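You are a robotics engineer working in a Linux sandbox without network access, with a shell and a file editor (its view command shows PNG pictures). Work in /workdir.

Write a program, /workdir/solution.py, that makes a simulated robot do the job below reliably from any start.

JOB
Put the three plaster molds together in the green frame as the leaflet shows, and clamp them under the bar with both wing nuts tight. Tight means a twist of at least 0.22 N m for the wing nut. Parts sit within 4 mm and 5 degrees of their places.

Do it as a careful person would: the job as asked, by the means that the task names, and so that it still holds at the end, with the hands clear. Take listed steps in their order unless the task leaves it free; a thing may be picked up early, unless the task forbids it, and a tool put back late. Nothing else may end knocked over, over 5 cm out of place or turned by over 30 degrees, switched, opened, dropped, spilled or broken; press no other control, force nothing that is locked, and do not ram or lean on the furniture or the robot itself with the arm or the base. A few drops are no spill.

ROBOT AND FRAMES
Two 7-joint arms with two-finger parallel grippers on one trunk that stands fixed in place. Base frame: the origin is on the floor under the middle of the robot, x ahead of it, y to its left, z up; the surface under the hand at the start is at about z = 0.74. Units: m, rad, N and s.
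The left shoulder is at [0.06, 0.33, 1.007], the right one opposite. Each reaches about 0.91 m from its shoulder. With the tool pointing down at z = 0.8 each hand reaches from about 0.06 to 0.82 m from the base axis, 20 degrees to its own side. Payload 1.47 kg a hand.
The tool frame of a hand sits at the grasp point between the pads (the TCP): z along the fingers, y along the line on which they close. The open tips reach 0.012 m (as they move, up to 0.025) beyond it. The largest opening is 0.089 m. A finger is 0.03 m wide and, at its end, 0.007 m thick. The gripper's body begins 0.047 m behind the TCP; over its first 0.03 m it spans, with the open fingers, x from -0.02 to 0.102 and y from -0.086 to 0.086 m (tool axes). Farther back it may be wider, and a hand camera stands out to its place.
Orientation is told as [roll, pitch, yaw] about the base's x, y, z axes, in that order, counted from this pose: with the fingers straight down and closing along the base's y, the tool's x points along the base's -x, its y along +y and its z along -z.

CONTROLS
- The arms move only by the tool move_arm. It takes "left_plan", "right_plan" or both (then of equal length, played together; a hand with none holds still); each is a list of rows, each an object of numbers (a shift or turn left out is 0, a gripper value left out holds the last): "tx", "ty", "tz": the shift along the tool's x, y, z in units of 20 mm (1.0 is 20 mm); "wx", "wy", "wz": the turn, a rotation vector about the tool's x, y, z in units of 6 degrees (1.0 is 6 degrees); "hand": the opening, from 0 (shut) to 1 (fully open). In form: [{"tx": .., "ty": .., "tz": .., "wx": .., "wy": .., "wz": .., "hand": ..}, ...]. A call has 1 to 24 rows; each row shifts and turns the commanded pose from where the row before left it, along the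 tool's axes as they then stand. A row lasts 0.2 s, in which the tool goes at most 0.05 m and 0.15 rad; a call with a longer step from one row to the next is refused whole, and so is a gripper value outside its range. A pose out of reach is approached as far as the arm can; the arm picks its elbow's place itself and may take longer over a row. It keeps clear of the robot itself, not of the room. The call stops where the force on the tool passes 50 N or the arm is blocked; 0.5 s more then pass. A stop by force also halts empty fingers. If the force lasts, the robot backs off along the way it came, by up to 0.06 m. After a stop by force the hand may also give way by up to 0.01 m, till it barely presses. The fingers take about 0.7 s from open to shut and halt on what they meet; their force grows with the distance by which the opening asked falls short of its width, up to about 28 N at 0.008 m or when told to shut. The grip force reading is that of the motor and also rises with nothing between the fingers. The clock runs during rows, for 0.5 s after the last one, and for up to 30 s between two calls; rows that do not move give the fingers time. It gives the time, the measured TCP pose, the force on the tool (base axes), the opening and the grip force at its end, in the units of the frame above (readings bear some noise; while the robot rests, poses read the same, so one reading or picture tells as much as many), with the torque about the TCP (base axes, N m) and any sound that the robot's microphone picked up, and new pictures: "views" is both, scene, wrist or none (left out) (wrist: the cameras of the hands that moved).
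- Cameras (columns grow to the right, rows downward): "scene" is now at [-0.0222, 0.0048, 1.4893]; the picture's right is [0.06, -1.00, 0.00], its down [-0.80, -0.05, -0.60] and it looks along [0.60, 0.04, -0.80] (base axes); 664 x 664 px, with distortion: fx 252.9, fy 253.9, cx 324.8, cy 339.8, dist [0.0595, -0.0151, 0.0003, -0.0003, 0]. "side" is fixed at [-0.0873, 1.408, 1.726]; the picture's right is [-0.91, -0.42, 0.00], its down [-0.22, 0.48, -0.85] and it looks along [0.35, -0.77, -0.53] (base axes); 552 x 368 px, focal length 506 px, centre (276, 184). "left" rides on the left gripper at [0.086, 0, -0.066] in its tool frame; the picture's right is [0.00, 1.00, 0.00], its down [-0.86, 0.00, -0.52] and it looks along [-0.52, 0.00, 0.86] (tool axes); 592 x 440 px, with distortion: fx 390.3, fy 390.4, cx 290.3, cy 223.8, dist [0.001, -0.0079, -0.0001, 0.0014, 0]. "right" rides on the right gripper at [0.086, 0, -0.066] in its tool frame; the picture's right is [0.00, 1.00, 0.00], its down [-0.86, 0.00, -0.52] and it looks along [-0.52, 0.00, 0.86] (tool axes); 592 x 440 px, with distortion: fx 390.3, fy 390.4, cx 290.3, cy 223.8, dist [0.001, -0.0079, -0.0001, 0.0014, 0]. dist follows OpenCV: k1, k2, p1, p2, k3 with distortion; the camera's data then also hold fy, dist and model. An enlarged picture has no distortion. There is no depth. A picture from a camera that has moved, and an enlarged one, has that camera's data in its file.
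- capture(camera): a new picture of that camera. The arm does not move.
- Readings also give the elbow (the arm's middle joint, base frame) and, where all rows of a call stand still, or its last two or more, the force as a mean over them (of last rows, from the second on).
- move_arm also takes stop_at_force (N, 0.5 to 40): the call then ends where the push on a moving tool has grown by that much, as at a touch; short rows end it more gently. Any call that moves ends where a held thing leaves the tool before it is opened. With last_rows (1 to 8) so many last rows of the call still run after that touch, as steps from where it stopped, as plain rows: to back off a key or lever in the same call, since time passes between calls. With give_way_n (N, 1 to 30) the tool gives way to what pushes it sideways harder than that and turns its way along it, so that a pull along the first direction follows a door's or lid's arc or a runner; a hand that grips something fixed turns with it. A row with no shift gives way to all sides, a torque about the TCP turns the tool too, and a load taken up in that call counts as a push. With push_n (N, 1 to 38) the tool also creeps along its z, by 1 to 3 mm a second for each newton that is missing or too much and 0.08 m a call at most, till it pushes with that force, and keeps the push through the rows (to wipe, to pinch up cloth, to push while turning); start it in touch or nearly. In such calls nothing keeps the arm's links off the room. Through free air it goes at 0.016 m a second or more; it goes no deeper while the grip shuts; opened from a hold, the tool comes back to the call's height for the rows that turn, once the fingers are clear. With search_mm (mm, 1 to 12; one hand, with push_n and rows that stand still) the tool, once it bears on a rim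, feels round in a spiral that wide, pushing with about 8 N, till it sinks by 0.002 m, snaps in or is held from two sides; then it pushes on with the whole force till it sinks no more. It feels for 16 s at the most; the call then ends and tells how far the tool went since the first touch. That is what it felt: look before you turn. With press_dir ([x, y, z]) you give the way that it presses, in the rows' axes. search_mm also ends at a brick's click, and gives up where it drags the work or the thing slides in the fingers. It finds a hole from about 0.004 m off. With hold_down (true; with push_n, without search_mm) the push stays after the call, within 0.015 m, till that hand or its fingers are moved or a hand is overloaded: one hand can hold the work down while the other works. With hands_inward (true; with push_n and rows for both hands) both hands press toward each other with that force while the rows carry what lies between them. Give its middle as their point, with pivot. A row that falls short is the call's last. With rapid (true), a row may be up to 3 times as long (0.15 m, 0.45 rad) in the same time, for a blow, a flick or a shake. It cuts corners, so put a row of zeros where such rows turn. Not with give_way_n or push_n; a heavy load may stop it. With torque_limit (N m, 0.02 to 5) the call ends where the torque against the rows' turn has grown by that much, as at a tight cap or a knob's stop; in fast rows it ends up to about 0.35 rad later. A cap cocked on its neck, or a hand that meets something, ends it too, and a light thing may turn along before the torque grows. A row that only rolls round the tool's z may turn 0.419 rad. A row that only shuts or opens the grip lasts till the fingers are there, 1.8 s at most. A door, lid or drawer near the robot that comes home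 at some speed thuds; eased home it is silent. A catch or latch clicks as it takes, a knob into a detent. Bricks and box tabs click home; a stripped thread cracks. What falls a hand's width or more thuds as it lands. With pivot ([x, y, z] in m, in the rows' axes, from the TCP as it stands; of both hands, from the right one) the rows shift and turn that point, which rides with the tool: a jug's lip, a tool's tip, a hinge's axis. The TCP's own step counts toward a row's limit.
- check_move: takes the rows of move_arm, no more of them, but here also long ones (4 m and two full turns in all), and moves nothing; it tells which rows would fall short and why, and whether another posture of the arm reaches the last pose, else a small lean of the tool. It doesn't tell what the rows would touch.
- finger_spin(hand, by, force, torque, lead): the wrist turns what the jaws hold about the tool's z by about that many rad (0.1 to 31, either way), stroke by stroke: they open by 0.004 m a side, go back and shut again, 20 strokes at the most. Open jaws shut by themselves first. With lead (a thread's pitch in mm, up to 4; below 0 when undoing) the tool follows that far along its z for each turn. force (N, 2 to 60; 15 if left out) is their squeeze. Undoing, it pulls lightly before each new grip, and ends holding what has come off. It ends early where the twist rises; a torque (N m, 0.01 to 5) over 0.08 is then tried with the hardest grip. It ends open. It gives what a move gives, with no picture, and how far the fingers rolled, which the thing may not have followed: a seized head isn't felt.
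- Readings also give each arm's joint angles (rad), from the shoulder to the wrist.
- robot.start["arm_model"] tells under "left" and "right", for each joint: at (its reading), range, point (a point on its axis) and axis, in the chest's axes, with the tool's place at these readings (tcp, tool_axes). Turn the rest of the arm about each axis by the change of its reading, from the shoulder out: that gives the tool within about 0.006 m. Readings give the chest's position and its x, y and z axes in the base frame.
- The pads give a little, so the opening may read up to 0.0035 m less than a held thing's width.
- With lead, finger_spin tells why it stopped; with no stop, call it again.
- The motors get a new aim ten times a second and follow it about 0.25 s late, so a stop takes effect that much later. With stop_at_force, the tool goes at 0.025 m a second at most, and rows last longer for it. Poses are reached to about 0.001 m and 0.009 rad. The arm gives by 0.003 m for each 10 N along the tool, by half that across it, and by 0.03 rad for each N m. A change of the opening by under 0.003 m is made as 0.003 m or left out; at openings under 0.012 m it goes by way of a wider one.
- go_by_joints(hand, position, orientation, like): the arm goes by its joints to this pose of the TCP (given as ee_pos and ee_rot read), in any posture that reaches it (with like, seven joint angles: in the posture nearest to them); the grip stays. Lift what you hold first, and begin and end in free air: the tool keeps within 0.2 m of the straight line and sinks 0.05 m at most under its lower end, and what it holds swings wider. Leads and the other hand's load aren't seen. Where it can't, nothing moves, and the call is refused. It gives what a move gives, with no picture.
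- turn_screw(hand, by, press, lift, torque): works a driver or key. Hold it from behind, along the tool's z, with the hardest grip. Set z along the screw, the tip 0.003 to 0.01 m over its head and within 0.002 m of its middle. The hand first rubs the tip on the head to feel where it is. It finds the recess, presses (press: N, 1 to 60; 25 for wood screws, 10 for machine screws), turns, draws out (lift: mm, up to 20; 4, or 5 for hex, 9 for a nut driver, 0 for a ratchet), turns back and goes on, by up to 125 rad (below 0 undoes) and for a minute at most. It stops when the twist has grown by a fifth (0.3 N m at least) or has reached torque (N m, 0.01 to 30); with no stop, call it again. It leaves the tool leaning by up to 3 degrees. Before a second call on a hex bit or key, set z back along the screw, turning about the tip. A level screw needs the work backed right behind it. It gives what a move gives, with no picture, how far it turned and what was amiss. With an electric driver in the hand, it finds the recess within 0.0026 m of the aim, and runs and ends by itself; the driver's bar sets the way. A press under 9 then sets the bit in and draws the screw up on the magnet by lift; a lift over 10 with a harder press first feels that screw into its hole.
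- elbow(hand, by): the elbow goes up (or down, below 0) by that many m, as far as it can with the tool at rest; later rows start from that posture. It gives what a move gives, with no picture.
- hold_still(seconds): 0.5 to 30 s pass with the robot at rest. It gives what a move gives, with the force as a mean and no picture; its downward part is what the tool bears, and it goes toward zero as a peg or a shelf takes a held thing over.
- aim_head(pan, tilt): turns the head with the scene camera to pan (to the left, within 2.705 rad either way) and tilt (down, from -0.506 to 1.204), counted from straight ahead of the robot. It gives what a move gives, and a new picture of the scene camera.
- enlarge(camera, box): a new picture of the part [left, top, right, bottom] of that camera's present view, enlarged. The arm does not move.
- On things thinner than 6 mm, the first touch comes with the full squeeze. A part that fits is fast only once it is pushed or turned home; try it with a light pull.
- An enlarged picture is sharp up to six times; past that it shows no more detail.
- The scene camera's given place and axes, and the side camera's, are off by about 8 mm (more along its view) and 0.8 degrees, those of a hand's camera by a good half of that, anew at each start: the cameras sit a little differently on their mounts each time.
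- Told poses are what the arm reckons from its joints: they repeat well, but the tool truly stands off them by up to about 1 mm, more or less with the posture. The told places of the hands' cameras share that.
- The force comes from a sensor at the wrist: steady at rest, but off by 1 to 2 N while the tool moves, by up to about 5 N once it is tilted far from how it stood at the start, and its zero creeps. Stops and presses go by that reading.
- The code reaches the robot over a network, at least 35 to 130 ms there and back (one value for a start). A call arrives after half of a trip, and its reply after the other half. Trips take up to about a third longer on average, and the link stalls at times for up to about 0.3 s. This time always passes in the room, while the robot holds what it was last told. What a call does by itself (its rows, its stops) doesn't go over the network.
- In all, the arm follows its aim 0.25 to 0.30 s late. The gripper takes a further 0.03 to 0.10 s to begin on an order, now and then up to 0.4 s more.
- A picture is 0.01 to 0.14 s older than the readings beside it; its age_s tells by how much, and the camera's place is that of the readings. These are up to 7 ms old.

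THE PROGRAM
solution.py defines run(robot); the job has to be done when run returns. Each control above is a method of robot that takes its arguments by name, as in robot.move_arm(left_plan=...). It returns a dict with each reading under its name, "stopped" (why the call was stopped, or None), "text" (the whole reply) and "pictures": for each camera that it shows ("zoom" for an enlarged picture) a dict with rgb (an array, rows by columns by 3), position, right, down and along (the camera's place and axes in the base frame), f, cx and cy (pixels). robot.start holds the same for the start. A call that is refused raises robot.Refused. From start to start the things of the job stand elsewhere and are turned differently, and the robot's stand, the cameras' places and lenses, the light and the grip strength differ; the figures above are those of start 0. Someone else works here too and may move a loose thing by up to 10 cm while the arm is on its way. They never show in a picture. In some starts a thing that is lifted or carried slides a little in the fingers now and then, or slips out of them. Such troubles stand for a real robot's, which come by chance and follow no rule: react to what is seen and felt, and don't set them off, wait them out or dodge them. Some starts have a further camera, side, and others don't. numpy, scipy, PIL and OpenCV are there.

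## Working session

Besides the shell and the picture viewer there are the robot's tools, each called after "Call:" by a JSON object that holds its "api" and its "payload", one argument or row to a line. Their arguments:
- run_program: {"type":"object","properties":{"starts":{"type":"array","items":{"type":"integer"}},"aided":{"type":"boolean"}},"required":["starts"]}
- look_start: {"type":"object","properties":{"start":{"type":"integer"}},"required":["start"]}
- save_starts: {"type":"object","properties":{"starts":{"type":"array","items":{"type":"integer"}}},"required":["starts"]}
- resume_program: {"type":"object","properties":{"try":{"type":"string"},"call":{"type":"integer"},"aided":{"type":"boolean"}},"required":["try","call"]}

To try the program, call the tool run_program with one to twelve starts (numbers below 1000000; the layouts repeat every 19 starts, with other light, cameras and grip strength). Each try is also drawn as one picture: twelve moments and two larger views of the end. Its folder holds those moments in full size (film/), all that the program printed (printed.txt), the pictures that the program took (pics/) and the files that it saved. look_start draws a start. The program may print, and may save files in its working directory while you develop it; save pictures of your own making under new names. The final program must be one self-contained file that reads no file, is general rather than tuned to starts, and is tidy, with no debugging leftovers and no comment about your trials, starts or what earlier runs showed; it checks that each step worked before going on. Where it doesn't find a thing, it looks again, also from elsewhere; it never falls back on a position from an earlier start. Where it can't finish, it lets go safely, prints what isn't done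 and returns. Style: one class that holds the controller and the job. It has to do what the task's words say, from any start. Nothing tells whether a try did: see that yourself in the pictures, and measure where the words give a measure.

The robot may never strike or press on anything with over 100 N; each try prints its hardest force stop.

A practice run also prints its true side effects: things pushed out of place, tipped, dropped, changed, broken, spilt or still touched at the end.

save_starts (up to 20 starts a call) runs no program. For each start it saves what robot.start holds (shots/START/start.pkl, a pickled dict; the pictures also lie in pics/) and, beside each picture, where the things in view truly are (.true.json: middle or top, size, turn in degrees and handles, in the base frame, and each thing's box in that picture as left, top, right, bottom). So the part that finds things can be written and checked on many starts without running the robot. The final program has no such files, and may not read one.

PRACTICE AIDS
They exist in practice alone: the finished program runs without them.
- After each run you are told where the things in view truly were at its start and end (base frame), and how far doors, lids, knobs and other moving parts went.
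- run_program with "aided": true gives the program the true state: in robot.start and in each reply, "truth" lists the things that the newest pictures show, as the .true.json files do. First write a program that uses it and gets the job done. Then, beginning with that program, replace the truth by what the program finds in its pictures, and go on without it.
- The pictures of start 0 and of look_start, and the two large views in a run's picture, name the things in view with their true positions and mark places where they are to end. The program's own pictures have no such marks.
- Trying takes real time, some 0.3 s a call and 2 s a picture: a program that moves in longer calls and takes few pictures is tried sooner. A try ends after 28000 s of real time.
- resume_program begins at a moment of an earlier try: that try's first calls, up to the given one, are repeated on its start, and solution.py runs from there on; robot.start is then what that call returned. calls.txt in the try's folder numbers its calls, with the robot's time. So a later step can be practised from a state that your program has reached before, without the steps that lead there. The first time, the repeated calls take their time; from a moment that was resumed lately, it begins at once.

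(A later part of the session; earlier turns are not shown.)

```bash
cd /workdir/dev; sed -n 1,300p job.py
```

```text
from geo import *
from parts import *
from vis import *
from kin import *
from plan import *
# ---------------------------------------------------------------- the job

FULL_OPENING, PITCH = 0.0888, 1.25 * MM
CAMERA = shift(0.086, 0, -0.066) @ turn("y", -31.1) @ turn("z", 90)
SURVEY = ((-0.03, 0.0, 0.45, 45, 55), (-0.03, 0.33, 0.42, 90, 80), (0.03, 0.33, 0.42, 180, 90),
          (-0.06, 0.08, 0.44, 180, 88), (-0.05, 0.05, 0.38, 270, 60), (-0.12, 0.30, 0.42, 270, 78))
INSPECTION = ((0, 0, 0.32, 70, 62), (0, 0, 0.33, 180, 88), (0, 0, 0.32, 280, 65))


class MoldAssembly:
    """Finds the parts, sets them in the frame in the leaflet's order, and tightens the nuts."""

    def __init__(self, robot):
        self.robot, self.reply = robot, robot.start
        chest = pose(np.array(self.reply["chest axes"]).T, self.reply["chest position"])
        self.chains = {hand: arm_chain(self.reply["arm_model"][hand], chest) for hand in SIDE}
        self.aims = {hand: self.tool(hand) for hand in SIDE}
        self.mounts = {hand: np.eye(4) for hand in SIDE}
        self.scene, self.clutter, self.frame, self.board = [], [], None, None
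        self.busy, self.load, self.misses = None, None, []

    # ------------------------------------------------------------ moving

    def tool(self, hand):
        rotation = Rotation.from_euler("xyz", self.reply[hand + "_ee_rot"]).as_matrix()
        return pose(rotation, self.reply[hand + "_ee_pos"]) @ TOOL_DOWN

    def opening(self, hand):
        return self.reply[hand + "_gripper_width"]

    def site(self, *left_out):
        return make_site(but(self.scene, *left_out) + self.clutter, self.misses)

    def send(self, hand, rows, **options):
        """Plays rows; gives whether nothing stopped them."""
        for first in range(0, len(rows), 24):
            self.reply = self.robot.move_arm(**{hand + "_plan": rows[first:first + 24]}, **options)
            if self.reply["stopped"]:
                LOG("  stop", self.reply["stopped"].split(";")[0].replace("the force on the tool changed by as much as was asked", "force"), np.round(self.reply[hand + "_contact_force"], 1), np.round(self.reply[hand + "_ft_torque"], 3))  #DBG
                self.aims[hand] = self.tool(hand)
                return False
        return True

    def drive(self, hand, poses, **options):
        """Moves through the poses; gives whether the hand came to the last one."""
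        if not self.send(hand, rows_of(self.aims[hand], poses) + [{}], **options):
            return False
        distance, angle = apart(self.tool(hand), poses[-1])
        if distance > 0.002 or angle > 0.8: LOG("  off", round(distance * 1000, 1), round(angle, 2))  #DBG
        share = 0.5 if distance < 0.003 and angle < 1 else 1.0
        self.aims[hand] = nudged(poses[-1], share * offset_of(self.tool(hand), poses[-1]))
        return distance < 0.005 and angle < 2

    def poise(self, hand, goal):
        """Takes a short step, and corrects it until the hand stands exactly over the goal."""
        for _ in range(3):
            if not self.feel(hand, goal, slow=0.0) or np.hypot(*(self.tool(hand) - goal)[:2, 3]) < 0.6 * MM:
                break

    def feel(self, hand, goal, force=6.0, slow=0.008):
        """Moves straight to the goal, gently over the last stretch; gives whether it met nothing."""
        way = goal[:3, 3] - self.aims[hand][:3, 3]
        near = shift(*-unit(way) * min(slow, np.linalg.norm(way))) @ goal
        poses = glide(self.aims[hand], near) + (glide(near, goal, step=0.0015) if slow else [])
        return self.drive(hand, poses, stop_at_force=force)

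    def grip(self, hand, width):
        self.send(hand, [{"hand": float(np.clip(width / FULL_OPENING, 0, 1))}])

    def envelope(self, hand):
        """Points, in the tool's frame, on the hand and on what it holds."""
        points = hand_skin(round(self.opening(hand), 3))
        if self.load is None:
            return points
        return np.r_[points, moved(self.load.seat, self.load.item.body.points)]

    def travel(self, hand, goal, close=False):
        """Goes to a pose over whatever lies between: well over it, or close and feeling its way."""
        if self.busy not in (None, hand):
            self.park()
        self.busy, site = hand, self.site(*[self.load.item] if self.load else [])
        top, margin = (site.tight, 0.002) if close else (np.maximum(site.wide, 65), 0.02)
        for _ in range(2):
            joints = np.array(self.reply[hand + "_joint angles"])
            poses = passage(top, margin, self.chains[hand], joints, self.aims[hand], goal, self.envelope(hand))
            if self.drive(hand, poses, **{"stop_at_force": 8} if close else {}):
                return True
            if self.reply["stopped"]:
                break
        return False

    def above(self, hand, tool, margin):
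        """The tool pose, raised till the hand and its load are a margin clear of everything."""
        site = self.site(*[self.load.item] if self.load else [])
        return shift(z=max(0.0, depth_in(site.easy, carried(tool, self.envelope(hand))) + margin)) @ tool

    def withdraw(self, hand, distance):
        """Leaves a grasp the way the fingers came."""
        start = self.aims[hand]
        near = backed_off(start, min(0.012, distance / 2))
        return self.drive(hand, glide(start, near, step=0.005) + glide(near, backed_off(start, distance), step=0.02))

    def park(self):
        if self.busy:
            self.travel(self.busy, shift(0.27, 0.45 * SIDE[self.busy], 1.12) @ turn("z", 180) @ TOOL_DOWN)
            self.busy = None

    # ------------------------------------------------------------ looking

    def view(self, hand):
        picture = self.robot.capture(camera=hand)["pictures"][hand]
        view = make_view(picture, hand, self.tool(hand), self.opening(hand))
        view.pose = view.told @ self.mounts[hand]
        if self.load:
            self.load.item.pose = self.tool(hand) @ self.load.seat
        return view

    def tour(self, hand, centre, stations):
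        """Views of the table around a centre, each from as near to its station as the arm can get."""
        views, chain = [], self.chains[hand]
        self.grip(hand, FULL_OPENING)
        for x, y, distance, yaw, slope in stations:
            eye = (shift(centre[0] + x, centre[1] + SIDE[hand] * y, BOARD) @ turn("z", SIDE[hand] * yaw + 90)
                   @ turn("x", 90 + slope) @ shift(z=-distance))
            tool = self.above(hand, eye @ inverse(CAMERA), 0.03)
            inward = unit((chain.points[0] + (0.4, 0, 0) - tool[:3, 3]) * (1, 1, 0))
            tools = np.array([shift(*step * inward) @ tool for step in np.arange(0, 0.16, 0.03)])
            reachable = postures(chain, tools)[1] > 0
            if reachable.any() and self.travel(hand, tools[reachable.argmax()]):
                views.append(self.view(hand))
        return views

    def overview(self):
        """A view from the head that shows the frame, and where that lies."""
        for pan, tilt in ((0, 0.93), (0.4, 0.8), (-0.4, 0.8), (0, 0.6)):
            self.reply = self.robot.aim_head(pan=pan, tilt=tilt)
            view = make_view(self.reply["pictures"]["scene"])
            cells = patch_of([view], "green", [])
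            if cells is not None:
                return view, cells.mean(0)
        raise RuntimeError("the frame is nowhere to be seen")

    def survey(self):
        """Looks the whole table over with both hands."""
        LOG("SURVEY t", self.reply["t"])  #DBG
        self.park()
        overview, centre = self.overview()
        views = [view for hand in SIDE for view in self.tour(hand, centre, SURVEY)]
        if self.scene:
            self.revise(views, on_table(self.board))
            return
        self.scene, self.clutter = find_setting(views, overview, self.mounts), find_rag(views)
        if not self.scene:
            raise RuntimeError("the hands' cameras don't show the frame")
        self.frame, self.board = self.scene[:2]
        find_parts(views, self.scene, on_table(self.board))
        loose = [(item, RESTING) for item in self.scene if item.kind in ("foot", "half", "collar")]
        adjust(views, loose + [(self.frame, FLAT)], self.scene, (5, 4, 3), 0.5, self.mounts)
        self.frame.pose = shift(*self.frame.pose[:2, 3], BOARD) @ turn("z", heading(self.frame.pose))
        for item in self.parts():
            settle(views, item, self.scene)
        self.take_stock()
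        LOG("mounts", {h: (to_twist(m) * 1000).round(1) for h, m in self.mounts.items()})  #DBG
        for item in self.scene: LOG("   ", show(item))  #DBG

    def revise(self, views, allowed):
        """Follows what the views still show, forgets what they don't, and adds what is lacking."""
        known, share = self.frame.pose, follow_frame(views, self.frame, self.scene)
        found = find_by_colour(views, "frame", []) if share < 0.55 else None
        if found:
            set_pose(self.frame, found.pose)
            adjust(views, [(self.frame, SLIDING)], self.scene, (16, 12, 9))
            if follow_frame(views, self.frame, self.scene) < share + 0.05:
                set_pose(self.frame, known)
        for item in [item for item in self.parts() if not self.is_covered(item)]:
            fit = refined(views, item.kind, item.pose, but(self.scene, item), RESTING)
            if fit.rating.length > 5 * item.body.radius:
                LOG("  revise", show(fit))  #DBG
                item.pose = fit.pose
                settle(views, item, self.scene)
                if fit.rating.edges < (0.42 if fit.rating.colour > 0.3 else 0.6):
                    self.forget(item)
        count = len(self.scene)  #DBG
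        if lacking(self.scene, ["bar"]):
            bar = find_by_colour(views, "bar", self.scene)
            bar = bar and refined(views, "bar", bar.pose, self.scene)
            self.scene += [bar] if bar and bar.rating.edges > 0.45 else []
        for _, kind, places in self.open_slots():
            for slot in places:
                if lacking(self.scene, [kind]):
                    fit = refined(views, kind, self.frame.pose @ slot, self.scene, RESTING)
                    self.scene += [fit] if is_convincing(fit, 0.65) and is_vacant(fit, self.scene) else []
        find_parts(views, self.scene, allowed)
        for item in self.scene[count:]: LOG("  found", show(item))  #DBG
        self.take_stock()

    def look_for(self, spot):
        """Looks around a spot where something is amiss, and farther if a part is still lacking."""
        LOG("LOOK FOR", spot.round(3), lacking(self.scene, KINDS), "t", self.reply["t"])  #DBG
        hand = "left" if spot[1] > 0 else "right"
        near = np.linalg.norm(MAP[..., :2] - spot[:2], axis=2) < 0.2
        self.revise(self.tour(hand, spot, INSPECTION), on_table(self.board) & near)
        if len(self.scene) < self.seen:
            self.survey()
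        self.seen = len(self.scene)

    def glance(self, hand, item):
        """Fits a part, the frame and the part's neighbours to a new picture; gives whether it shows
        the part and the frame."""
        view, tool = self.view(hand), self.tool(hand)
        frame_seen, expected = follow_frame([view], self.frame, self.scene) > 0.35, item.pose
        if self.load:
            tips = tool @ shift(z=finger_tip(self.load.width) - 0.008)
            slips = [tips @ slip @ inverse(tips) for slip in (shift(z=0.008), turn("y", 14), turn("y", -14))]
            rating = follow_thing(view, item, self.scene, stiffness([5, 1, 5, 0.5, 8, 0.5], tool[:3, :3]), slips)
            free = item.pose  #DBG
            fit_at_height([view], item, self.scene, expected[2, 3], 0.002)
        else:
            rating = follow_thing(view, item, self.scene, RESTING)
            free = item.pose  #DBG
            settle([view], item, self.scene)
        LOG("  glance", "held" if self.load else "", show(item, False), "e%.2f c%.2f l%.2f" % (rating.edges, rating.colour, rating.length), "moved", (offset_of(item.pose, expected) * np.repeat([1000, 57.3], 3)).round(1), "dz", round(1000 * (free - item.pose)[2, 3], 1))  #DBG
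        SAVE(view, self.scene)  #DBG
        if not frame_seen or rating.edges < 0.4:
            item.pose = expected
            return False
        near = [other for other in but(self.parts(), item)
                if apart(other.pose, item.pose)[0] < 0.1 and not self.is_covered(other)]
        adjust([view], [(other, SETTLED) for other in near], self.scene, (7, 5, 4, 3))
        return True

    # ------------------------------------------------------------ keeping stock

    def parts(self):
        return [item for item in self.scene if item.kind in GRASPS]

    def forget(self, item):
        LOG("  forget", show(item))  #DBG
        self.scene = but(self.scene, item)
        self.frame.riders = but(self.frame.riders, item)

    def misfit(self, item, slot):
        """How far a part is off a slot: sideways (m), in height (m) and in angle (degrees)."""
        offset = inverse(self.frame.pose @ slot) @ item.pose
        if item.kind == "nut":
            return np.hypot(*offset[:2, 3]), abs(offset[2, 3] + 0.004) / 3, lean_of(offset @ TOOL_DOWN) / 3
        angle = min(apart(offset, spin)[1] for spin in KINDS[item.kind].spins)
        return np.hypot(*offset[:2, 3]), abs(offset[2, 3]), angle

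    def sits_in(self, item, slot):
        return (np.array(self.misfit(item, slot)) < (0.0035, 0.0035, 2.5)).all()

    def take_stock(self):
        """Notes which parts sit in their places, and so ride with the frame."""
        self.frame.riders = [item for kind, places in STEPS.values() for item in self.parts()
                             if item.kind == kind and any(self.sits_in(item, slot) for slot in places)]

    def is_covered(self, item):
        """Whether a part in its place has another one on it."""
        offsets = [inverse(item.pose) @ other.pose for other in self.frame.riders]
        return len(but(self.frame.riders, item)) < len(offsets) and any(
            offset[2, 3] > 0.015 and abs(offset[0, 3]) < max(0.04, item.body.high[0]) for offset in offsets)

    def open_slots(self):
        """The leaflet's steps that aren't done, each with its kind and its empty slots."""
        steps = [(name, kind, [slot for slot in places if not any(
            item.kind == kind and self.sits_in(item, slot) for item in self.frame.riders)])
                 for name, (kind, places) in STEPS.items()]
        return [step for step in steps if step[2]]

    def goal_in(self, kind, slot):
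        """Where a part belongs: in a mold, that goes by how the mold's other parts sit in the pocket."""
        offsets = [np.zeros(6)]
        if kind in ("half", "collar"):
            offsets = [offset_of(item.pose, self.frame.pose @ place @ spin)
                       for other, places in STEPS.values() for place in places if place[0, 3] == slot[0, 3]
                       for item in self.frame.riders for spin in KINDS[other].spins
                       if item.kind == other and apart(item.pose, self.frame.pose @ place @ spin)[1] < 90
                       and self.sits_in(item, place)] or offsets
        return nudged(self.frame.pose @ slot, np.mean(offsets, axis=0) * (1, 1, 0, 0, 0, 1))

    # ------------------------------------------------------------ choosing

    def prospects(self, item):
        """The site around a part, and the holds that can take it there."""
        site, grasps = self.site(item), GRASPS[item.kind] + (pinches(item) if item.kind == "nut" else [])
        return site, holds_at(site, self.chains, item.pose, by_either_hand(grasps))

    def choose(self, kind, places):
        """The best next move towards filling one of the slots; None if there is none."""
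        spins = [turn("z", a) for a in range(0, 360, 90)] if kind == "nut" else KINDS[kind].spins
        goals = [self.goal_in(kind, slot) @ spin for slot in places for spin in spins]
        loose = but(self.parts(), *self.frame.riders)
        options = [(item, *self.prospects(item)) for item in loose if item.kind == kind]
        for thorough in (False, True):
```

```bash
cd /workdir/dev; sed -n 300,600p job.py; cat build.py dbg.py data.py lg py
```

```text
        for thorough in (False, True):
            moves = []
            for item, site, holds in options:
                move = (move_on(site, self.chains, free_spots(site, item), item, holds, goals) if thorough
                        else move_to_goal(site, self.chains, item, holds, goals))
                if move:
                    move.item, move.slot = item, None
                    if move.final:
                        move.slot = min(places, key=lambda slot: apart(self.frame.pose @ slot, move.target)[0])
                    moves.append(move)
            best = min(moves, key=lambda move: move.cost, default=None)
            if best and (thorough or best.cost < EASY):
                return best
        return self.make_way([item for item, _, _ in options], goals, loose) if options else None

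    def make_way(self, wanted, goals, loose):
        """A move that takes aside the loose part nearest to the wanted ones or to their goals."""
        spots = [item.pose for item in wanted] + goals

        def nearness(other):
            return min(apart(other.pose, spot)[0] or 0.08 for spot in spots)

        for item in sorted(loose, key=nearness):
            if nearness(item) > 0.13:
                break
            site, holds = self.prospects(item)
            away = [(spot, cost) for spot, cost in free_spots(site, item)
                    if all(np.linalg.norm(spot - other[:2, 3]) > 0.1 for other in spots)]
            move = move_aside(site, self.chains, away, item, holds)
            if move:
                move.item, move.slot = item, None
                return move
        return None

    # ------------------------------------------------------------ handling

    def is_holding(self, hand, width, slack=0.006):
        return abs(self.opening(hand) - width) < slack and self.opening(hand) > 0.0015

    def take(self, item, hold):
        """Takes a close look at a part and closes the fingers on it; gives whether they hold it."""
        hand, known = hold.hand, item.pose
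        self.grip(hand, hold.width + 0.014)
        if not self.travel(hand, self.above(hand, item.pose @ hold.tool @ shift(z=-0.085), 0.01)):
            return False
        if not self.glance(hand, item) or not alike(item.kind, known, item.pose, 0.012, 12):
            return False
        site, tool = self.site(item), item.pose @ hold.tool
        depths = {gap: depth_in(site.tight, carried(tool, hand_skin(hold.width, gap))) for gap in (0.007, 0.005, GAP)}
        LOG("  depths", [round(1000 * float(v), 1) for v in depths.values()])  #DBG
        if depths[GAP] > 0.002:
            return False
        gap = next(gap for gap, depth in depths.items() if depth < depths[GAP] + MM or depth < -0.003)
        if gap < 0.007:
            self.grip(hand, hold.width + 2 * gap)
        if not self.travel(hand, backed_off(tool, 0.04), close=True):
            return False
        if depths[GAP] > -0.003 and item.kind == "nut":
            self.feel(hand, backed_off(tool, -0.003), 3.0, 0.012)
            growth = (finger_tip(hold.width) - finger_tip(hold.width + 2 * gap)) * -tool[2, 2]
            LOG("  floor at", round(1000 * (self.tool(hand)[2, 3] - tool[2, 3]), 1), round(growth * 1000, 1))  #DBG
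            self.drive(hand, [backed_off(self.aims[hand], growth)])
        else:
            self.feel(hand, tool)
        if apart(self.tool(hand), tool)[0] < 0.004:
            self.grip(hand, 0.0)
            error = (inverse(tool) @ self.tool(hand))[:3, 3]
            LOG("  width", self.opening(hand), round(hold.width, 4), (1000 * error).round(1))  #DBG
            if self.is_holding(hand, hold.width, 0.004 + 0.006 * hold.rough):
                seat = shift(-error[0], 0, -error[2]) @ inverse(hold.tool)
                self.load = Record(item=item, hand=hand, seat=seat, width=round(self.opening(hand), 3))
                return True
            self.grip(hand, hold.width + 2 * gap)
        self.withdraw(hand, 0.06)
        return False

    def let_go(self):
        """Opens the fingers as far as there is room, and withdraws."""
        hand, item = self.load.hand, self.load.item
        width = round(self.opening(hand), 3)
        roomy = depth_in(self.site(item).easy, carried(self.tool(hand), hand_skin(width))) < 0
        item.pose, self.load = self.tool(hand) @ self.load.seat, None
        self.grip(hand, width + (0.016 if roomy else 0.008))
        self.withdraw(hand, 0.05)

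    def check_load(self):
        """Sees how the part sits in the fingers; gives whether it is still there."""
        load = self.load
        if not self.is_holding(load.hand, load.width) or not self.glance(load.hand, load.item):
            return False
        load.seat = inverse(self.tool(load.hand)) @ load.item.pose
        return True

    def set_down(self, target):
        """Lowers the load on to the board and lets it go; gives whether it came to that."""
        hand = self.load.hand
        if not (self.travel(hand, self.above(hand, shift(z=0.025) @ target @ inverse(self.load.seat), 0.012))
                and self.is_holding(hand, self.load.width)):
            return False
        self.check_load()
        self.feel(hand, shift(z=-0.006) @ target @ inverse(self.load.seat), 3.0, 0.018)
        LOG("  down at", (1000 * (self.tool(hand) @ self.load.seat - target)[:3, 3]).round(1))  #DBG
        self.let_go()
        return True

    def put_aside(self):
        """Sets the load down on a free spot; gives whether it came to that."""
        load, site = self.load, self.site(self.load.item)
        load.item.pose = self.tool(load.hand) @ load.seat
        hold = Record(hand=load.hand, tool=inverse(load.seat), width=load.width, cost=0.0)
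        move = move_aside(site, self.chains, free_spots(site, load.item), load.item, [hold])
        LOG("  aside", move and move.target[:3, 3].round(3))  #DBG
        return self.is_holding(load.hand, load.width) and move is not None and self.set_down(move.target)

    def line_up(self, tool_at, aside, lead):
        """Brings the load over its slot, by what the camera sees of both; gives whether it is there."""
        hand = self.load.hand
        for _ in range(4):
            if not self.check_load():
                return False
            level = tool_at(0, aside, lead)
            if depth_in(self.site(self.load.item).top, carried(tool_at(), hand_skin(self.load.width))) > MM:
                return False
            gaps = np.abs(offset_of(self.tool(hand), level))
            if (gaps < (0.005, 0.005, 0.012, 0.03, 0.03, 0.03)).all():
                return True
            raised = shift(z=max(0.0, self.aims[hand][2, 3] - level[2, 3])) @ level
            self.drive(hand, glide(self.aims[hand], raised) + glide(raised, level), stop_at_force=6.0)
        return False

    def insert(self, move):
        """Seats the load in its slot, and leaves the fingers on it; gives whether it went home."""
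        hand, kind = self.load.hand, move.item.kind
        spin = inverse(self.goal_in(kind, move.slot)) @ move.target
        if kind == "nut":
            joints = postures(self.chains[hand], (move.target @ inverse(self.load.seat))[None])[0][0]
            spin = spin @ turn("z", np.degrees(self.chains[hand].sense * joints[6]) + 90)

        def tool_at(x=0.0, y=0.0, z=0.0):
            return self.goal_in(kind, move.slot) @ shift(x, y, z) @ spin @ inverse(self.load.seat)

        lead, aside = 0.036 if kind == "bar" else 0.012, 0.004 * (kind == "half")
        if not self.travel(hand, self.above(hand, tool_at(0, aside, lead), 0.01)):
            return False
        for attempt, (x, y) in enumerate(np.array([(0, 0), (0, 0), (1, 0), (-1, 0), (0, 1), (0, -1)]) * MM):
            if not self.line_up(tool_at, aside, lead):
                return False
            self.poise(hand, tool_at(x, y + 0.1 * aside, lead - 0.003))
            LOG("  poised", (offset_of(self.tool(hand), tool_at(x, y + 0.1 * aside, lead - 0.003)) * np.repeat([1000, 57.3], 3)).round(1))  #DBG
            for force in (4.0,) if kind == "nut" else (6.0, 10.0):
                self.feel(hand, tool_at(x, y + 0.1 * aside, -0.004), force, 0.012)
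                height = self.tool(hand)[2, 3] - tool_at()[2, 3]
                LOG("  height", (offset_of(self.tool(hand), tool_at()) * np.repeat([1000, 57.3], 3)).round(1))  #DBG
                if height < 1.8 * MM:
                    break
            if self.start_thread(hand) if kind == "nut" and height < 0.004 else height < (2.4 + 0.3 * attempt) * MM:
                return True
            self.drive(hand, glide(self.aims[hand], shift(z=max(lead - height, 0.005)) @ self.aims[hand], step=0.005))
        return False

    def carry_out(self, move):
        """Takes a part to its slot or to a spot on the board, and sees how it lies there."""
        hand, item = move.hold.hand, move.item
        LOG("MOVE", show(item, False), hand, "final" if move.final else "park", round(move.cost, 1), "w", round(move.hold.width, 4), "rough" * move.hold.rough, "lean", round(lean_of(item.pose @ move.hold.tool)), round(lean_of(move.target @ move.hold.tool)), "to", move.target[:3, 3].round(3), "t", self.reply["t"])  #DBG
        if not self.take(item, move.hold):
            self.misses.append(item.pose @ move.hold.tool)
            self.look_for(item.pose[:3, 3])
            return
        self.drive(hand, glide(self.aims[hand], shift(z=0.015) @ self.aims[hand], step=0.005))
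        if move.final and self.insert(move):
            self.misses = []
            if item.kind == "nut":
                self.run_down(hand)
            self.let_go()
        elif not move.final and self.set_down(move.target):
            item.pose = move.rest
        else:
            self.misses.append(move.target @ move.hold.tool)
            if not self.put_aside():
                spot = self.tool(hand)[:3, 3]
                self.get_rid_of_load()
                self.forget(item)
                self.look_for(spot)
                return
        if not (self.travel(hand, self.above(hand, self.aims[hand] @ shift(z=-0.03), 0.01))
                and self.glance(hand, item)):
            self.look_for(item.pose[:3, 3])
        self.take_stock()
        if move.final: LOG("  misfit", (np.array(self.misfit(item, move.slot)) * (1000, 1000, 1)).round(1))  #DBG

    def get_rid_of_load(self):
        """Lowers what may still be in the fingers until it rests, and lets it go."""
        hand = self.load.hand
        if self.is_holding(hand, self.load.width):
            self.feel(hand, shift(z=TABLE - self.aims[hand][2, 3]) @ self.aims[hand], 4.0)
            self.let_go()
        self.load = None

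    # ------------------------------------------------------------ screwing

    def roll(self, hand, degrees, pace, **options):
        """Turns the tool about its own axis, so many degrees a row; gives whether nothing stopped it."""
        count = int(abs(degrees) / pace) + 1
        goal = self.aims[hand] @ turn("z", degrees)
        if not self.send(hand, [{"wz": degrees / count / 6}] * count, **options):
            return False
        self.aims[hand] = goal
        return True

    def stroke_left(self, hand):
        """How far (degrees) the wrist can still turn a nut clockwise."""
        return 100 - np.degrees(self.chains[hand].sense * self.reply[hand + "_joint angles"][6])

    def start_thread(self, hand):
        """Turns a nut on to its stud under a light push; gives whether it then bears a pull."""
        self.roll(hand, 180, 12, push_n=4)
        self.aims[hand] = start = self.tool(hand)
        caught = not self.feel(hand, shift(z=0.004) @ start, 3.0)
        LOG("  thread", caught, (1000 * (self.tool(hand) - start)[:3, 3]).round(1), round(self.stroke_left(hand)))  #DBG
        if caught:
            self.drive(hand, [start])
        else:
            self.roll(hand, -180, 20)
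        return caught

    def regrip(self, hand):
        """Lets go of a nut's wings and takes them again half a turn back."""
        self.grip(hand, 0.058)
        self.drive(hand, [self.aims[hand] @ shift(z=PITCH / 2)])
        self.roll(hand, -180, 23)
        self.grip(hand, 0.0)
        LOG("  regrip", self.opening(hand), np.round(self.reply[hand + "_contact_force"], 1), np.round(self.reply[hand + "_ft_torque"], 3), self.tool(hand)[:3, 3].round(4))  #DBG

    def run_down(self, hand):
        for _ in range(8):
            self.regrip(hand)
            if not self.roll(hand, 180, 20, torque_limit=0.1):
                break

    def twist(self, hand, torque):
        """Turns the nut in the fingers until it resists with the torque; gives the degrees it went."""
        turned = 0.0
        for _ in range(40):
            if self.stroke_left(hand) < 40:
                self.regrip(hand)
            start, rest = self.tool(hand), self.reply[hand + "_ft_torque"][2]
            free = self.roll(hand, 30, 3, torque_limit=torque)
            turned += apart(start, self.tool(hand))[1]
            LOG("  twist", round(turned, 1), rest, self.reply[hand + "_ft_torque"][2], self.opening(hand))  #DBG
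            if not free or abs(self.reply[hand + "_ft_torque"][2]) > torque:
                break
        return turned

    def tighten(self):
        pass

    # ------------------------------------------------------------ the whole

    def assemble(self):
        fresh = True
        for _ in range(90):
            steps = self.open_slots()
            if not steps:
                return
            move = self.choose(*steps[0][1:])
            if move:
                self.carry_out(move)
            elif fresh:
                raise RuntimeError("no way was found to go on with the " + steps[0][0])
            else:
                self.survey()
            fresh = move is None
        raise RuntimeError("too many tries")

    def run(self):
        try:
            for hand in SIDE:
                self.drive(hand, glide(self.aims[hand], shift(z=1.12 - self.aims[hand][2, 3]) @ self.aims[hand]))
                self.busy = hand
                self.park()
            self.survey()
            self.seen = len(self.scene)
            self.assemble()
            self.tighten()
            print("The molds are together and clamped.")
        except (RuntimeError, self.robot.Refused) as trouble:
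            print("Not done:", trouble)
        self.park()
        STATE(self)  #DBG


def run(robot):
    MoldAssembly(robot).run()
import sys,re
final='final' in sys.argv
extra=[a for a in sys.argv[1:] if a.endswith('.py')]
out=[]
for f in ['geo.py','parts.py','vis.py','kin.py','plan.py','job.py']+([] if final else ['dbg.py'])+extra:
    t=open('/workdir/dev/'+f).read()
    t=re.sub(r'^from (geo|kin|vis|parts|plan|job) import \*\n','',t,flags=re.M)
    if final: t=re.sub(r'^.*#DBG\n','',t,flags=re.M)
    out.append(t.strip('\n'))
open('/workdir/solution.py','w').write('\n\n\n'.join(out)+'\n')
_log = open("log.txt", "w")
_n = [0]
def LOG(*a): print(*a, file=_log, flush=True)
def show(t, rated=True):
    r = getattr(t, "rating", None) if rated else None
    return "%s %s yaw %.1f tilt %.1f" % (t.kind, (t.pose[:3, 3] * 1000).round(1).tolist(), heading(t.pose), np.degrees(np.arccos(np.clip(t.pose[2, 2], -1, 1)))) + (" R%.2f/%.2f/%.2f" % (r.edges, r.colour, r.length) if r else "")
def SAVE(view, scene):
    import pickle
    _n[0] += 1
    im = np.clip(view.image, 0, 255).astype(np.uint8).copy()
    for t in scene:
        for u in edges_in(view, t, scene)[1]:
            cv2.circle(im, (int(u[0] * 16), int(u[1] * 16)), 12, (255, 0, 0), -1, cv2.LINE_AA, 4)
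    cv2.imwrite("g%03d.jpg" % _n[0], im[..., ::-1], [1, 88])
    pickle.dump((view.told, view.pose, view.fingers[0].pose, [(t.kind, t.pose) for t in scene]), open("g%03d.pkl" % _n[0], "wb"))
    LOG("  saved g%03d" % _n[0])
def STATE(m):
    LOG("END t", m.reply["t"])
    LOG("STATE", repr(({h: x.round(6).tolist() for h, x in m.mounts.items()}, [(t.kind, t.pose.round(6).tolist()) for t in m.scene])))
np.set_printoptions(suppress=True, linewidth=200)
import sys,json,glob,pickle,time
sys.path.insert(0,'/workdir/dev')
from vis import *
from kin import *
from PIL import Image
cv2.setNumThreads(1)
np.set_printoptions(suppress=True,precision=2,linewidth=160)
CAM=pose(Rotation.from_matrix(np.array([[0,1,0],[-0.8561,0,-0.5167],[-0.5167,0,0.8561]]).T).as_matrix(),(0.086,0,-0.066))
def load(f,width=0.0888):
    j=json.load(open(f[:-4]+'.json')); j['rgb']=np.array(Image.open(f).convert('RGB'))
    hand='left' if 'left' in f else 'right' if 'right' in f else None
    told=pose(Rotation.from_matrix(np.c_[j['right'],j['down'],j['along']]).as_matrix(),j['position'])
    v=make_view(j,hand,told@inverse(CAM),width); v.name=f; return v
RUNS={int(d.split('start')[1]):d for d in glob.glob('/workdir/runs/01[012]_start*')}
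def survey(s): return [load(f) for f in sorted(glob.glob(RUNS[s]+'/pics/*.png')) if '/000_' not in f and 'scene' not in f]
KIND={'mold frame':'frame','clamp bar':'bar','mold foot':'foot','mold half':'half','mold collar':'collar','wing nut':'nut'}
def truth(s):
    th={}
    for c in ['scene','left','right','side']:
        try: d=json.load(open(f'/workdir/shots/{s%19}/pics/000_{c}.true.json'))
        except: continue
        for t in d['things']: th[(t['name'],tuple(t['centre']))]=t
    out=[(KIND[t['name']],np.array(t['centre']),t['yaw'],t['tilt']) for t in th.values() if t['name'] in KIND]
    bar=[o for o in out if o[0]=='bar'][0]
    return [o for o in out if o[0]!='frame']+[('frame',bar[1]+(0.12,0,-0.009),-90,0)]
def overlay(v,things,sc=1,col=(255,0,0)):
    im=cv2.resize(np.clip(v.image,0,255).astype(np.uint8),None,fx=sc,fy=sc,interpolation=cv2.INTER_CUBIC)
    for t in things:
        for u in (edges_in(v,t,things)[1]+0.5)*sc-0.5:
            cv2.circle(im,(int(u[0]*16),int(u[1]*16)),10,col,-1,cv2.LINE_AA,4)
    return im
def tile(ims,out,cols=4,maxw=1900):
    h=max(i.shape[0] for i in ims); w=max(i.shape[1] for i in ims)
    ims=[np.pad(i,((0,h-i.shape[0]),(0,w-i.shape[1]),(0,0))) for i in ims]
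    while len(ims)%cols: ims.append(ims[0]*0)
    M=Image.fromarray(np.vstack([np.hstack(ims[i:i+cols]) for i in range(0,len(ims),cols)]))
    if M.width>maxw: M=M.resize((maxw,int(M.height*maxw/M.width)),Image.LANCZOS)
    M.save(out)
def crop(v,things,p,r=0.05,size=300,dots=True):
    u=project(v,np.array(p))[0]; d=np.linalg.norm(v.pose[:3,3]-p); rp=v.f*r/d; sc=size/2/rp
    A=np.array([[sc,0,size/2-sc*u[0]],[0,sc,size/2-sc*u[1]]]); im=cv2.warpAffine(np.clip(v.image,0,255).astype(np.uint8),A,(size,size),flags=cv2.INTER_CUBIC)
    for t in things if dots else ():
        for q in edges_in(v,t,things)[1]@A[:,:2].T+A[:,2]:
            cv2.circle(im,(int(q[0]*16),int(q[1]*16)),12,(255,0,0),-1,cv2.LINE_AA,4)
    return im
def show(t): return f"{t.kind:6} {t.pose[:3,3]*1000} yaw {np.degrees(np.arctan2(t.pose[1,0],t.pose[0,0])):.1f} up {t.pose[2,:3]} tilt {np.degrees(np.arccos(np.clip(t.pose[2,2],-1,1))):.1f}"
import builtins
builtins.LOG=lambda *a: None
builtins.SAVE=lambda *a: None
builtins.show=show
import re
def glances(run):
    """(name, view, scene, subject, log line) for the saved glances of a run."""
    pics=[(f[:-5]+'.png',json.load(open(f))) for f in glob.glob(run+'/pics/*.json') if re.search(r'_(left|right)\.json',f)]
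    pics.sort(key=lambda p:int(p[0].split('/')[-1].split('_')[0]))
    L=open(run+'/log.txt').read().split('\n'); out={}; k=0
    for i,l in enumerate(L):
        if l.startswith('  saved'):
            n=l.split()[1]; told,vp,fp,th=pickle.load(open(f'{run}/{n}.pkl','rb'))
            while np.linalg.norm(np.array(pics[k][1]['position'])-told[:3,3])>1e-4: k+=1
            line=[x for x in L[max(0,i-4):i] if x.startswith('  glance')][-1]; p=np.array(eval(re.search(r'\[.*?\]',line).group()))/1000
            out[n]=Record(file=pics[k][0],vp=vp,fp=fp,th=th,subject=int(np.argmin([np.linalg.norm(q[:3,3]-p) for _,q in th])),line=line); k+=1
    return out
def open_glance(g,width=0.06):
    v=load(g.file,width); v.pose=g.vp; v.fingers[0].pose=g.fp
    sc=[thing(k,p) for k,p in g.th]
    return v,sc,sc[g.subject]
#!/bin/bash
# short form of a run's log
grep -v "^  frame\|^STATE\|^  revise\|^  regrip\|^  twist" $1/log.txt | awk '/glance/{l=$0; next} /saved/{print "  " $2, substr(l,10,140); next} {print substr($0,1,170)}'
#!/bin/bash
export OMP_NUM_THREADS=1 OPENBLAS_NUM_THREADS=1 PYTHONPATH=/workdir/dev:$PYTHONPATH
exec python "$@"
```

```bash
cd /workdir; mkdir -p dev/bak1; cp dev/*.py dev/bak1/; cat /tmp/k.py; echo ------; cat /tmp/nr.py; echo ------; cat /tmp/b3.py; ls runs; ls /tmp/*.py; dev/lg runs/015_start2 | tail -70
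```

```text
from data import *
from plan import *
st=pickle.load(open('/workdir/shots/2/start.pkl','rb'))
chest = pose(np.array(st["chest axes"]).T, st["chest position"])
chains={h:arm_chain(st['arm_model'][h],chest) for h in SIDE}
L=[l for l in open('/workdir/runs/015_start2/log.txt') if l.startswith('STATE')][0]
mounts,sc=eval(L[6:]); scene=[thing(k,np.array(p)) for k,p in sc]
if __name__=='__main__':
  site=make_site([t for t in scene if t.kind!='nut'])
  ch=chains['left']
  for spot in ((0.42,0.33),(0.30,0.3),(0.5,0.36)):
    for lean in (60,45,-30):
      print('spot',spot,'lean',lean)
      for yaw in range(0,360,30):
        tool=shift(*spot,0.768)@turn('z',yaw)@turn('y',-lean)@turn('z',180)@TOOL_DOWN@shift(z=-0.022)
        j,room=postures(ch,tool[None])
        pts=forward(ch,j)[1][0]
        print('  yaw',yaw,'z',tool[:3,2].round(1),np.degrees(j[0]).round(),'room %.2f'%room[0],'crowd',crowding(site,tool[None],0.046).round(1),'strain',straining(site,ch,tool[None]).round(1),'wrist',pts[4].round(2))
------
from data import *
for run in ('015_start2','015_start3'):
    out=[]
    for n,g in glances('/workdir/runs/'+run).items():
        if 'held' in g.line or g.th[g.subject][0]!='nut': continue
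        v,sc,it=open_glance(g,0.06)
        if abs(it.pose[2,2])>0.9: continue
        fits=[]
        for rest in ((119,0),(97,0),(97,15),(97,-15)):
            R=turn('xy',rest); R=turn('z',heading(it.pose,2)-heading(R,2))@R
            f=thing('nut',set_on(it.body,R,*it.pose[:2,3],BOARD)); 
            adjust([v],[(f,stiffness([4,4,1.5,.01,.01,6]))],but(sc,it),(12,9,7,5,4,3)); r0=rate([v],f,but(sc,it)).edges
            adjust([v],[(f,stiffness([4,4,1.5,5,5,6]))],but(sc,it),(6,5,4,3,3,3)); r=rate([v],f,but(sc,it)).edges
            fits.append((r,r0,rest,f))
        b=max(fits,key=lambda x:x[0]); u=b[3].pose[2,:3]
        print(n,np.round([x[1] for x in fits],2),'free %.2f'%b[0],'tilt %.1f roll %.1f low %.1f'%(np.degrees(np.arccos(u[2])),np.degrees(np.arcsin(u[0]*np.sign(u[1]))),1000*(lowest(it.body,b[3].pose)-BOARD)))
------
from data import *
run=sys.argv[1]; G=glances(run); ims=[]
r=float(sys.argv[2])
for n in sys.argv[3:]:
    v,sc,it=open_glance(G['g%03d'%int(n)])
    ims.append(np.vstack([crop(v,sc,it.pose[:3,3],r,310,False),crop(v,sc,it.pose[:3,3],r,310)]))
tile(ims,'/tmp/m2.png',6)
002_start0
003_start0
004_start0
005_start0
006_start17
007_start17
008_start17
009_start1
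010_start19
010_start8
011_start20
011_start21
011_start22
011_start23
011_start24
011_start25
011_start26
011_start28
011_start29
012_start30
012_start31
012_start32
012_start33
012_start34
012_start35
012_start36
012_start37
013_start1
014_start1
015_start2
015_start3
/tmp/a.py
/tmp/b.py
/tmp/b2.py
/tmp/b3.py
/tmp/b4.py
/tmp/c.py
/tmp/cal.py
/tmp/d.py
/tmp/e.py
/tmp/f.py
/tmp/fd.py
/tmp/g.py
/tmp/h.py
/tmp/hd.py
/tmp/i.py
/tmp/j.py
/tmp/job_before.py
/tmp/k.py
/tmp/nr.py
/tmp/p.py
/tmp/t.py
/tmp/top.py
/tmp/vis_before.py
/tmp/z.py
  depths [-14.5, -14.5, -14.5]
  width 0.004 0.0033 [-0.3 -0.2 -0. ]
  g149 held nut [461.8, -99.5, 914.3] yaw -60.7 tilt 0.6 e0.87 c0.25 l0.10 moved [ 0.7  0.6 -0.  -0.4 -0.2 -0.4] dz -0.7
  poised [-0.1  0.3 -0.   0.1 -0.3  0.2]
  stop stopped in row 8 (right hand): force [-1.7 -4.3 -0.6] [0.16 0.15 0.03]
  height [-1.6 -0.7 -0.3 -0.6  0.3  0.3]
  stop stopped in row 4 (right hand): force [-2.  -2.2  0.9] [0.24 0.11 0.  ]
  thread True [0. 0. 0.] -31
  off 2.2 0.66
  g150  nut [461.2, -98.9, 895.4] yaw 121.0 tilt 0.0 e0.81 c0.80 l0.25 moved [ 1.2  1.4  0.7 -0.5 -0.6  0.5] dz 0.0
  misfit [1.3 0.9 0. ]
MOVE nut [235.8, -101.6, 754.4] yaw -41.3 tilt 134.1 left park 5.6 w 0.03 rough lean 0 0 to [ 0.305 -0.22   0.766] t 1965.3
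  stop stopped in row 16 (right hand): the arm was blocked (forearm on something outside) [ 0.8 -1.8  0.1] [0.28 0.1  0.  ]
  g151  nut [235.2, -100.8, 755.6] yaw -42.4 tilt 139.8 e0.78 c0.83 l0.23 moved [-0.6  0.8  1.2  3.8 -5.7  0.8] dz -1.2
  depths [-0.7, -0.7, -0.9]
  stop stopped in row 10 (left hand): force [2.1 0.5 0.7] [-0.01  0.26  0.04]
  floor at -1.4 1.2
  width 0.0208 0.03 [0.2 0.7 0.3]
  g152 held nut [306.0, -222.3, 791.4] yaw 38.7 tilt 132.3 e0.53 c0.70 l0.17 moved [  1.   -2.1   0.  -11.4   8.5  -0.3] dz -0.1
  stop stopped in row 10 (left hand): force [ 1.7 -0.1  0. ] [-0.01  0.24  0.06]
  down at [1.6 1.1 3.1]
  g153  nut [311.1, -212.6, 765.4] yaw 34.8 tilt 134.2 e0.46 c0.70 l0.26 moved [ 6.1  7.4 -1.  -2.2  1.9 -4.1] dz 0.1
MOVE nut [311.1, -212.6, 765.4] yaw 34.8 tilt 134.2 left park 3.1 w 0.028 rough lean 0 0 to [ 0.335 -0.1    0.765] t 2006.3
  g154  nut [307.6, -210.2, 764.7] yaw 36.4 tilt 132.1 e0.45 c0.47 l0.24 moved [-3.5  2.4 -0.6 -2.5 -0.5  1.1] dz 0.8
  depths [-5.3, -5.3, -5.4]
  width 0.0128 0.028 [0.4 0.2 0. ]
LOOK FOR [ 0.308 -0.21   0.765] [] t 2026.8
  forget nut [313.8, -214.3, 765.5] yaw 42.7 tilt 131.6 R0.51/0.67/1.20
  found nut [310.1, -223.6, 760.1] yaw 106.9 tilt 94.9 R0.58/0.90/0.76
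MOVE nut [310.1, -223.6, 760.1] yaw 106.9 tilt 94.9 right park 14.1 w 0.045 rough lean 0 62 to [0.335 0.06  0.767] t 2049.8
  g155  nut [309.7, -223.9, 759.9] yaw 107.1 tilt 97.8 e0.73 c0.82 l0.25 moved [-0.5 -0.3 -0.2 -4.4  1.6  0.8] dz -0.4
  depths [-4.1, -4.3, -4.4]
  width 0.0189 0.045 [ 0.4  0.5 -1.7]
LOOK FOR [ 0.31  -0.224  0.76 ] [] t 2075.7
  forget nut [315.8, -225.6, 759.9] yaw 108.1 tilt 96.2 R0.58/0.90/0.76
  found nut [312.5, -231.0, 759.3] yaw 42.5 tilt 118.8 R0.60/0.90/0.77
MOVE nut [312.5, -231.0, 759.3] yaw 42.5 tilt 118.8 right park 13.9 w 0.046  lean 2 1 to [ 0.485 -0.21   0.759] t 2090.5
  g156  nut [312.7, -230.9, 759.2] yaw 42.7 tilt 119.3 e0.76 c0.85 l0.27 moved [ 0.2  0.1 -0.1 -0.2  1.   0.1] dz -0.2
  depths [-1.8, -1.8, -1.8]
  floor at -2.6 2.4
  width 0.046 0.046 [0.2 0.3 0.3]
  g157 held nut [485.4, -209.2, 784.9] yaw -79.7 tilt 115.2 e0.92 c0.83 l0.22 moved [ 0.1  0.9  0.  -0.8  3.9  0.1] dz 1.6
  stop stopped in row 12 (right hand): force [ 0.7 -1.8  0.6] [0.26 0.08 0.02]
  down at [-0.4  0.8  0.2]
  g158  nut [485.6, -209.8, 759.2] yaw -79.4 tilt 119.3 e0.79 c0.88 l0.27 moved [ 0.6  0.2 -0.  -0.1 -0.3  0.6] dz 0.4
MOVE nut [485.6, -209.8, 759.2] yaw -79.4 tilt 119.3 left park 7.6 w 0.046  lean 54 31 to [ 0.485 -0.21   0.767] t 2135.1
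  stop stopped in row 15 (right hand): the arm was blocked (forearm on something outside) [ 0.5 -1.6  0.2] [0.25 0.06 0.01]
  g159  nut [487.0, -210.5, 759.2] yaw -79.9 tilt 119.5 e0.93 c0.87 l0.25 moved [ 1.4 -0.7 -0.   0.3 -0.2 -0.5] dz 0.2
  depths [-0.7, -0.7, -0.7]
  stop stopped in row 10 (left hand): force [ 1.9 -0.4  0.3] [0.01 0.1  0.06]
  floor at 0.1 1.4
  width 0.046 0.046 [ 1.1 -0.1 -1. ]
  g160 held nut [487.0, -211.6, 793.1] yaw 101.6 tilt 33.2 e0.85 c0.42 l0.22 moved [ 1.5 -1.4 -0.   0.1 -0.7  1.5] dz 1.6
  stop stopped in row 12 (left hand): force [1.5 0.1 0.2] [-0.04  0.19  0.01]
  down at [ 0.7 -0.6 -1. ]
  g161  nut [476.4, -211.1, 764.0] yaw 98.1 tilt 0.0 e0.83 c0.40 l0.25 moved [-8.6 -1.1  0.   0.   0.  -1.9] dz 0.9
MOVE nut [476.4, -211.1, 764.0] yaw 98.1 tilt 0.0 left final 0.9 w 0.0033  lean 0 0 to [0.461 0.201 0.902] t 2178.2
  g162  nut [475.8, -210.5, 764.0] yaw 99.0 tilt 0.0 e0.81 c0.78 l0.24 moved [-0.6  0.6 -0.  -0.   0.   0.9] dz 0.4
  depths [-14.5, -14.5, -14.5]
  width 0.004 0.0033 [-0.2 -0.5 -0. ]
  off 2.0 0.38
  g163 held nut [459.3, 199.1, 915.6] yaw -108.2 tilt 1.0 e0.86 c0.41 l0.04 moved [-0.4 -1.2  0.   0.7 -0.3 -0.6] dz 2.0
  poised [ 0.4 -0.4  0.5 -0.1 -0.1  0.2]
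  stop stopped in row 8 (left hand): force [1.4 2.7 0.8] [-0.02  0.27  0.03]
  height [-0.6  1.  -0.6  0.6  0.1 -0.4]
  stop stopped in row 5 (left hand): force [ 1.6 -0.1 -0.7] [-0.05  0.26  0.05]
  thread True [0. 0. 0.] 58
  g164  nut [462.1, 200.4, 895.9] yaw 72.6 tilt 0.0 e0.81 c0.80 l0.26 moved [ 1.  -0.8  0.6  0.4 -0.7  0.5] dz 0.0
  misfit [0.7 0.7 0. ]
END t 2295.3
```

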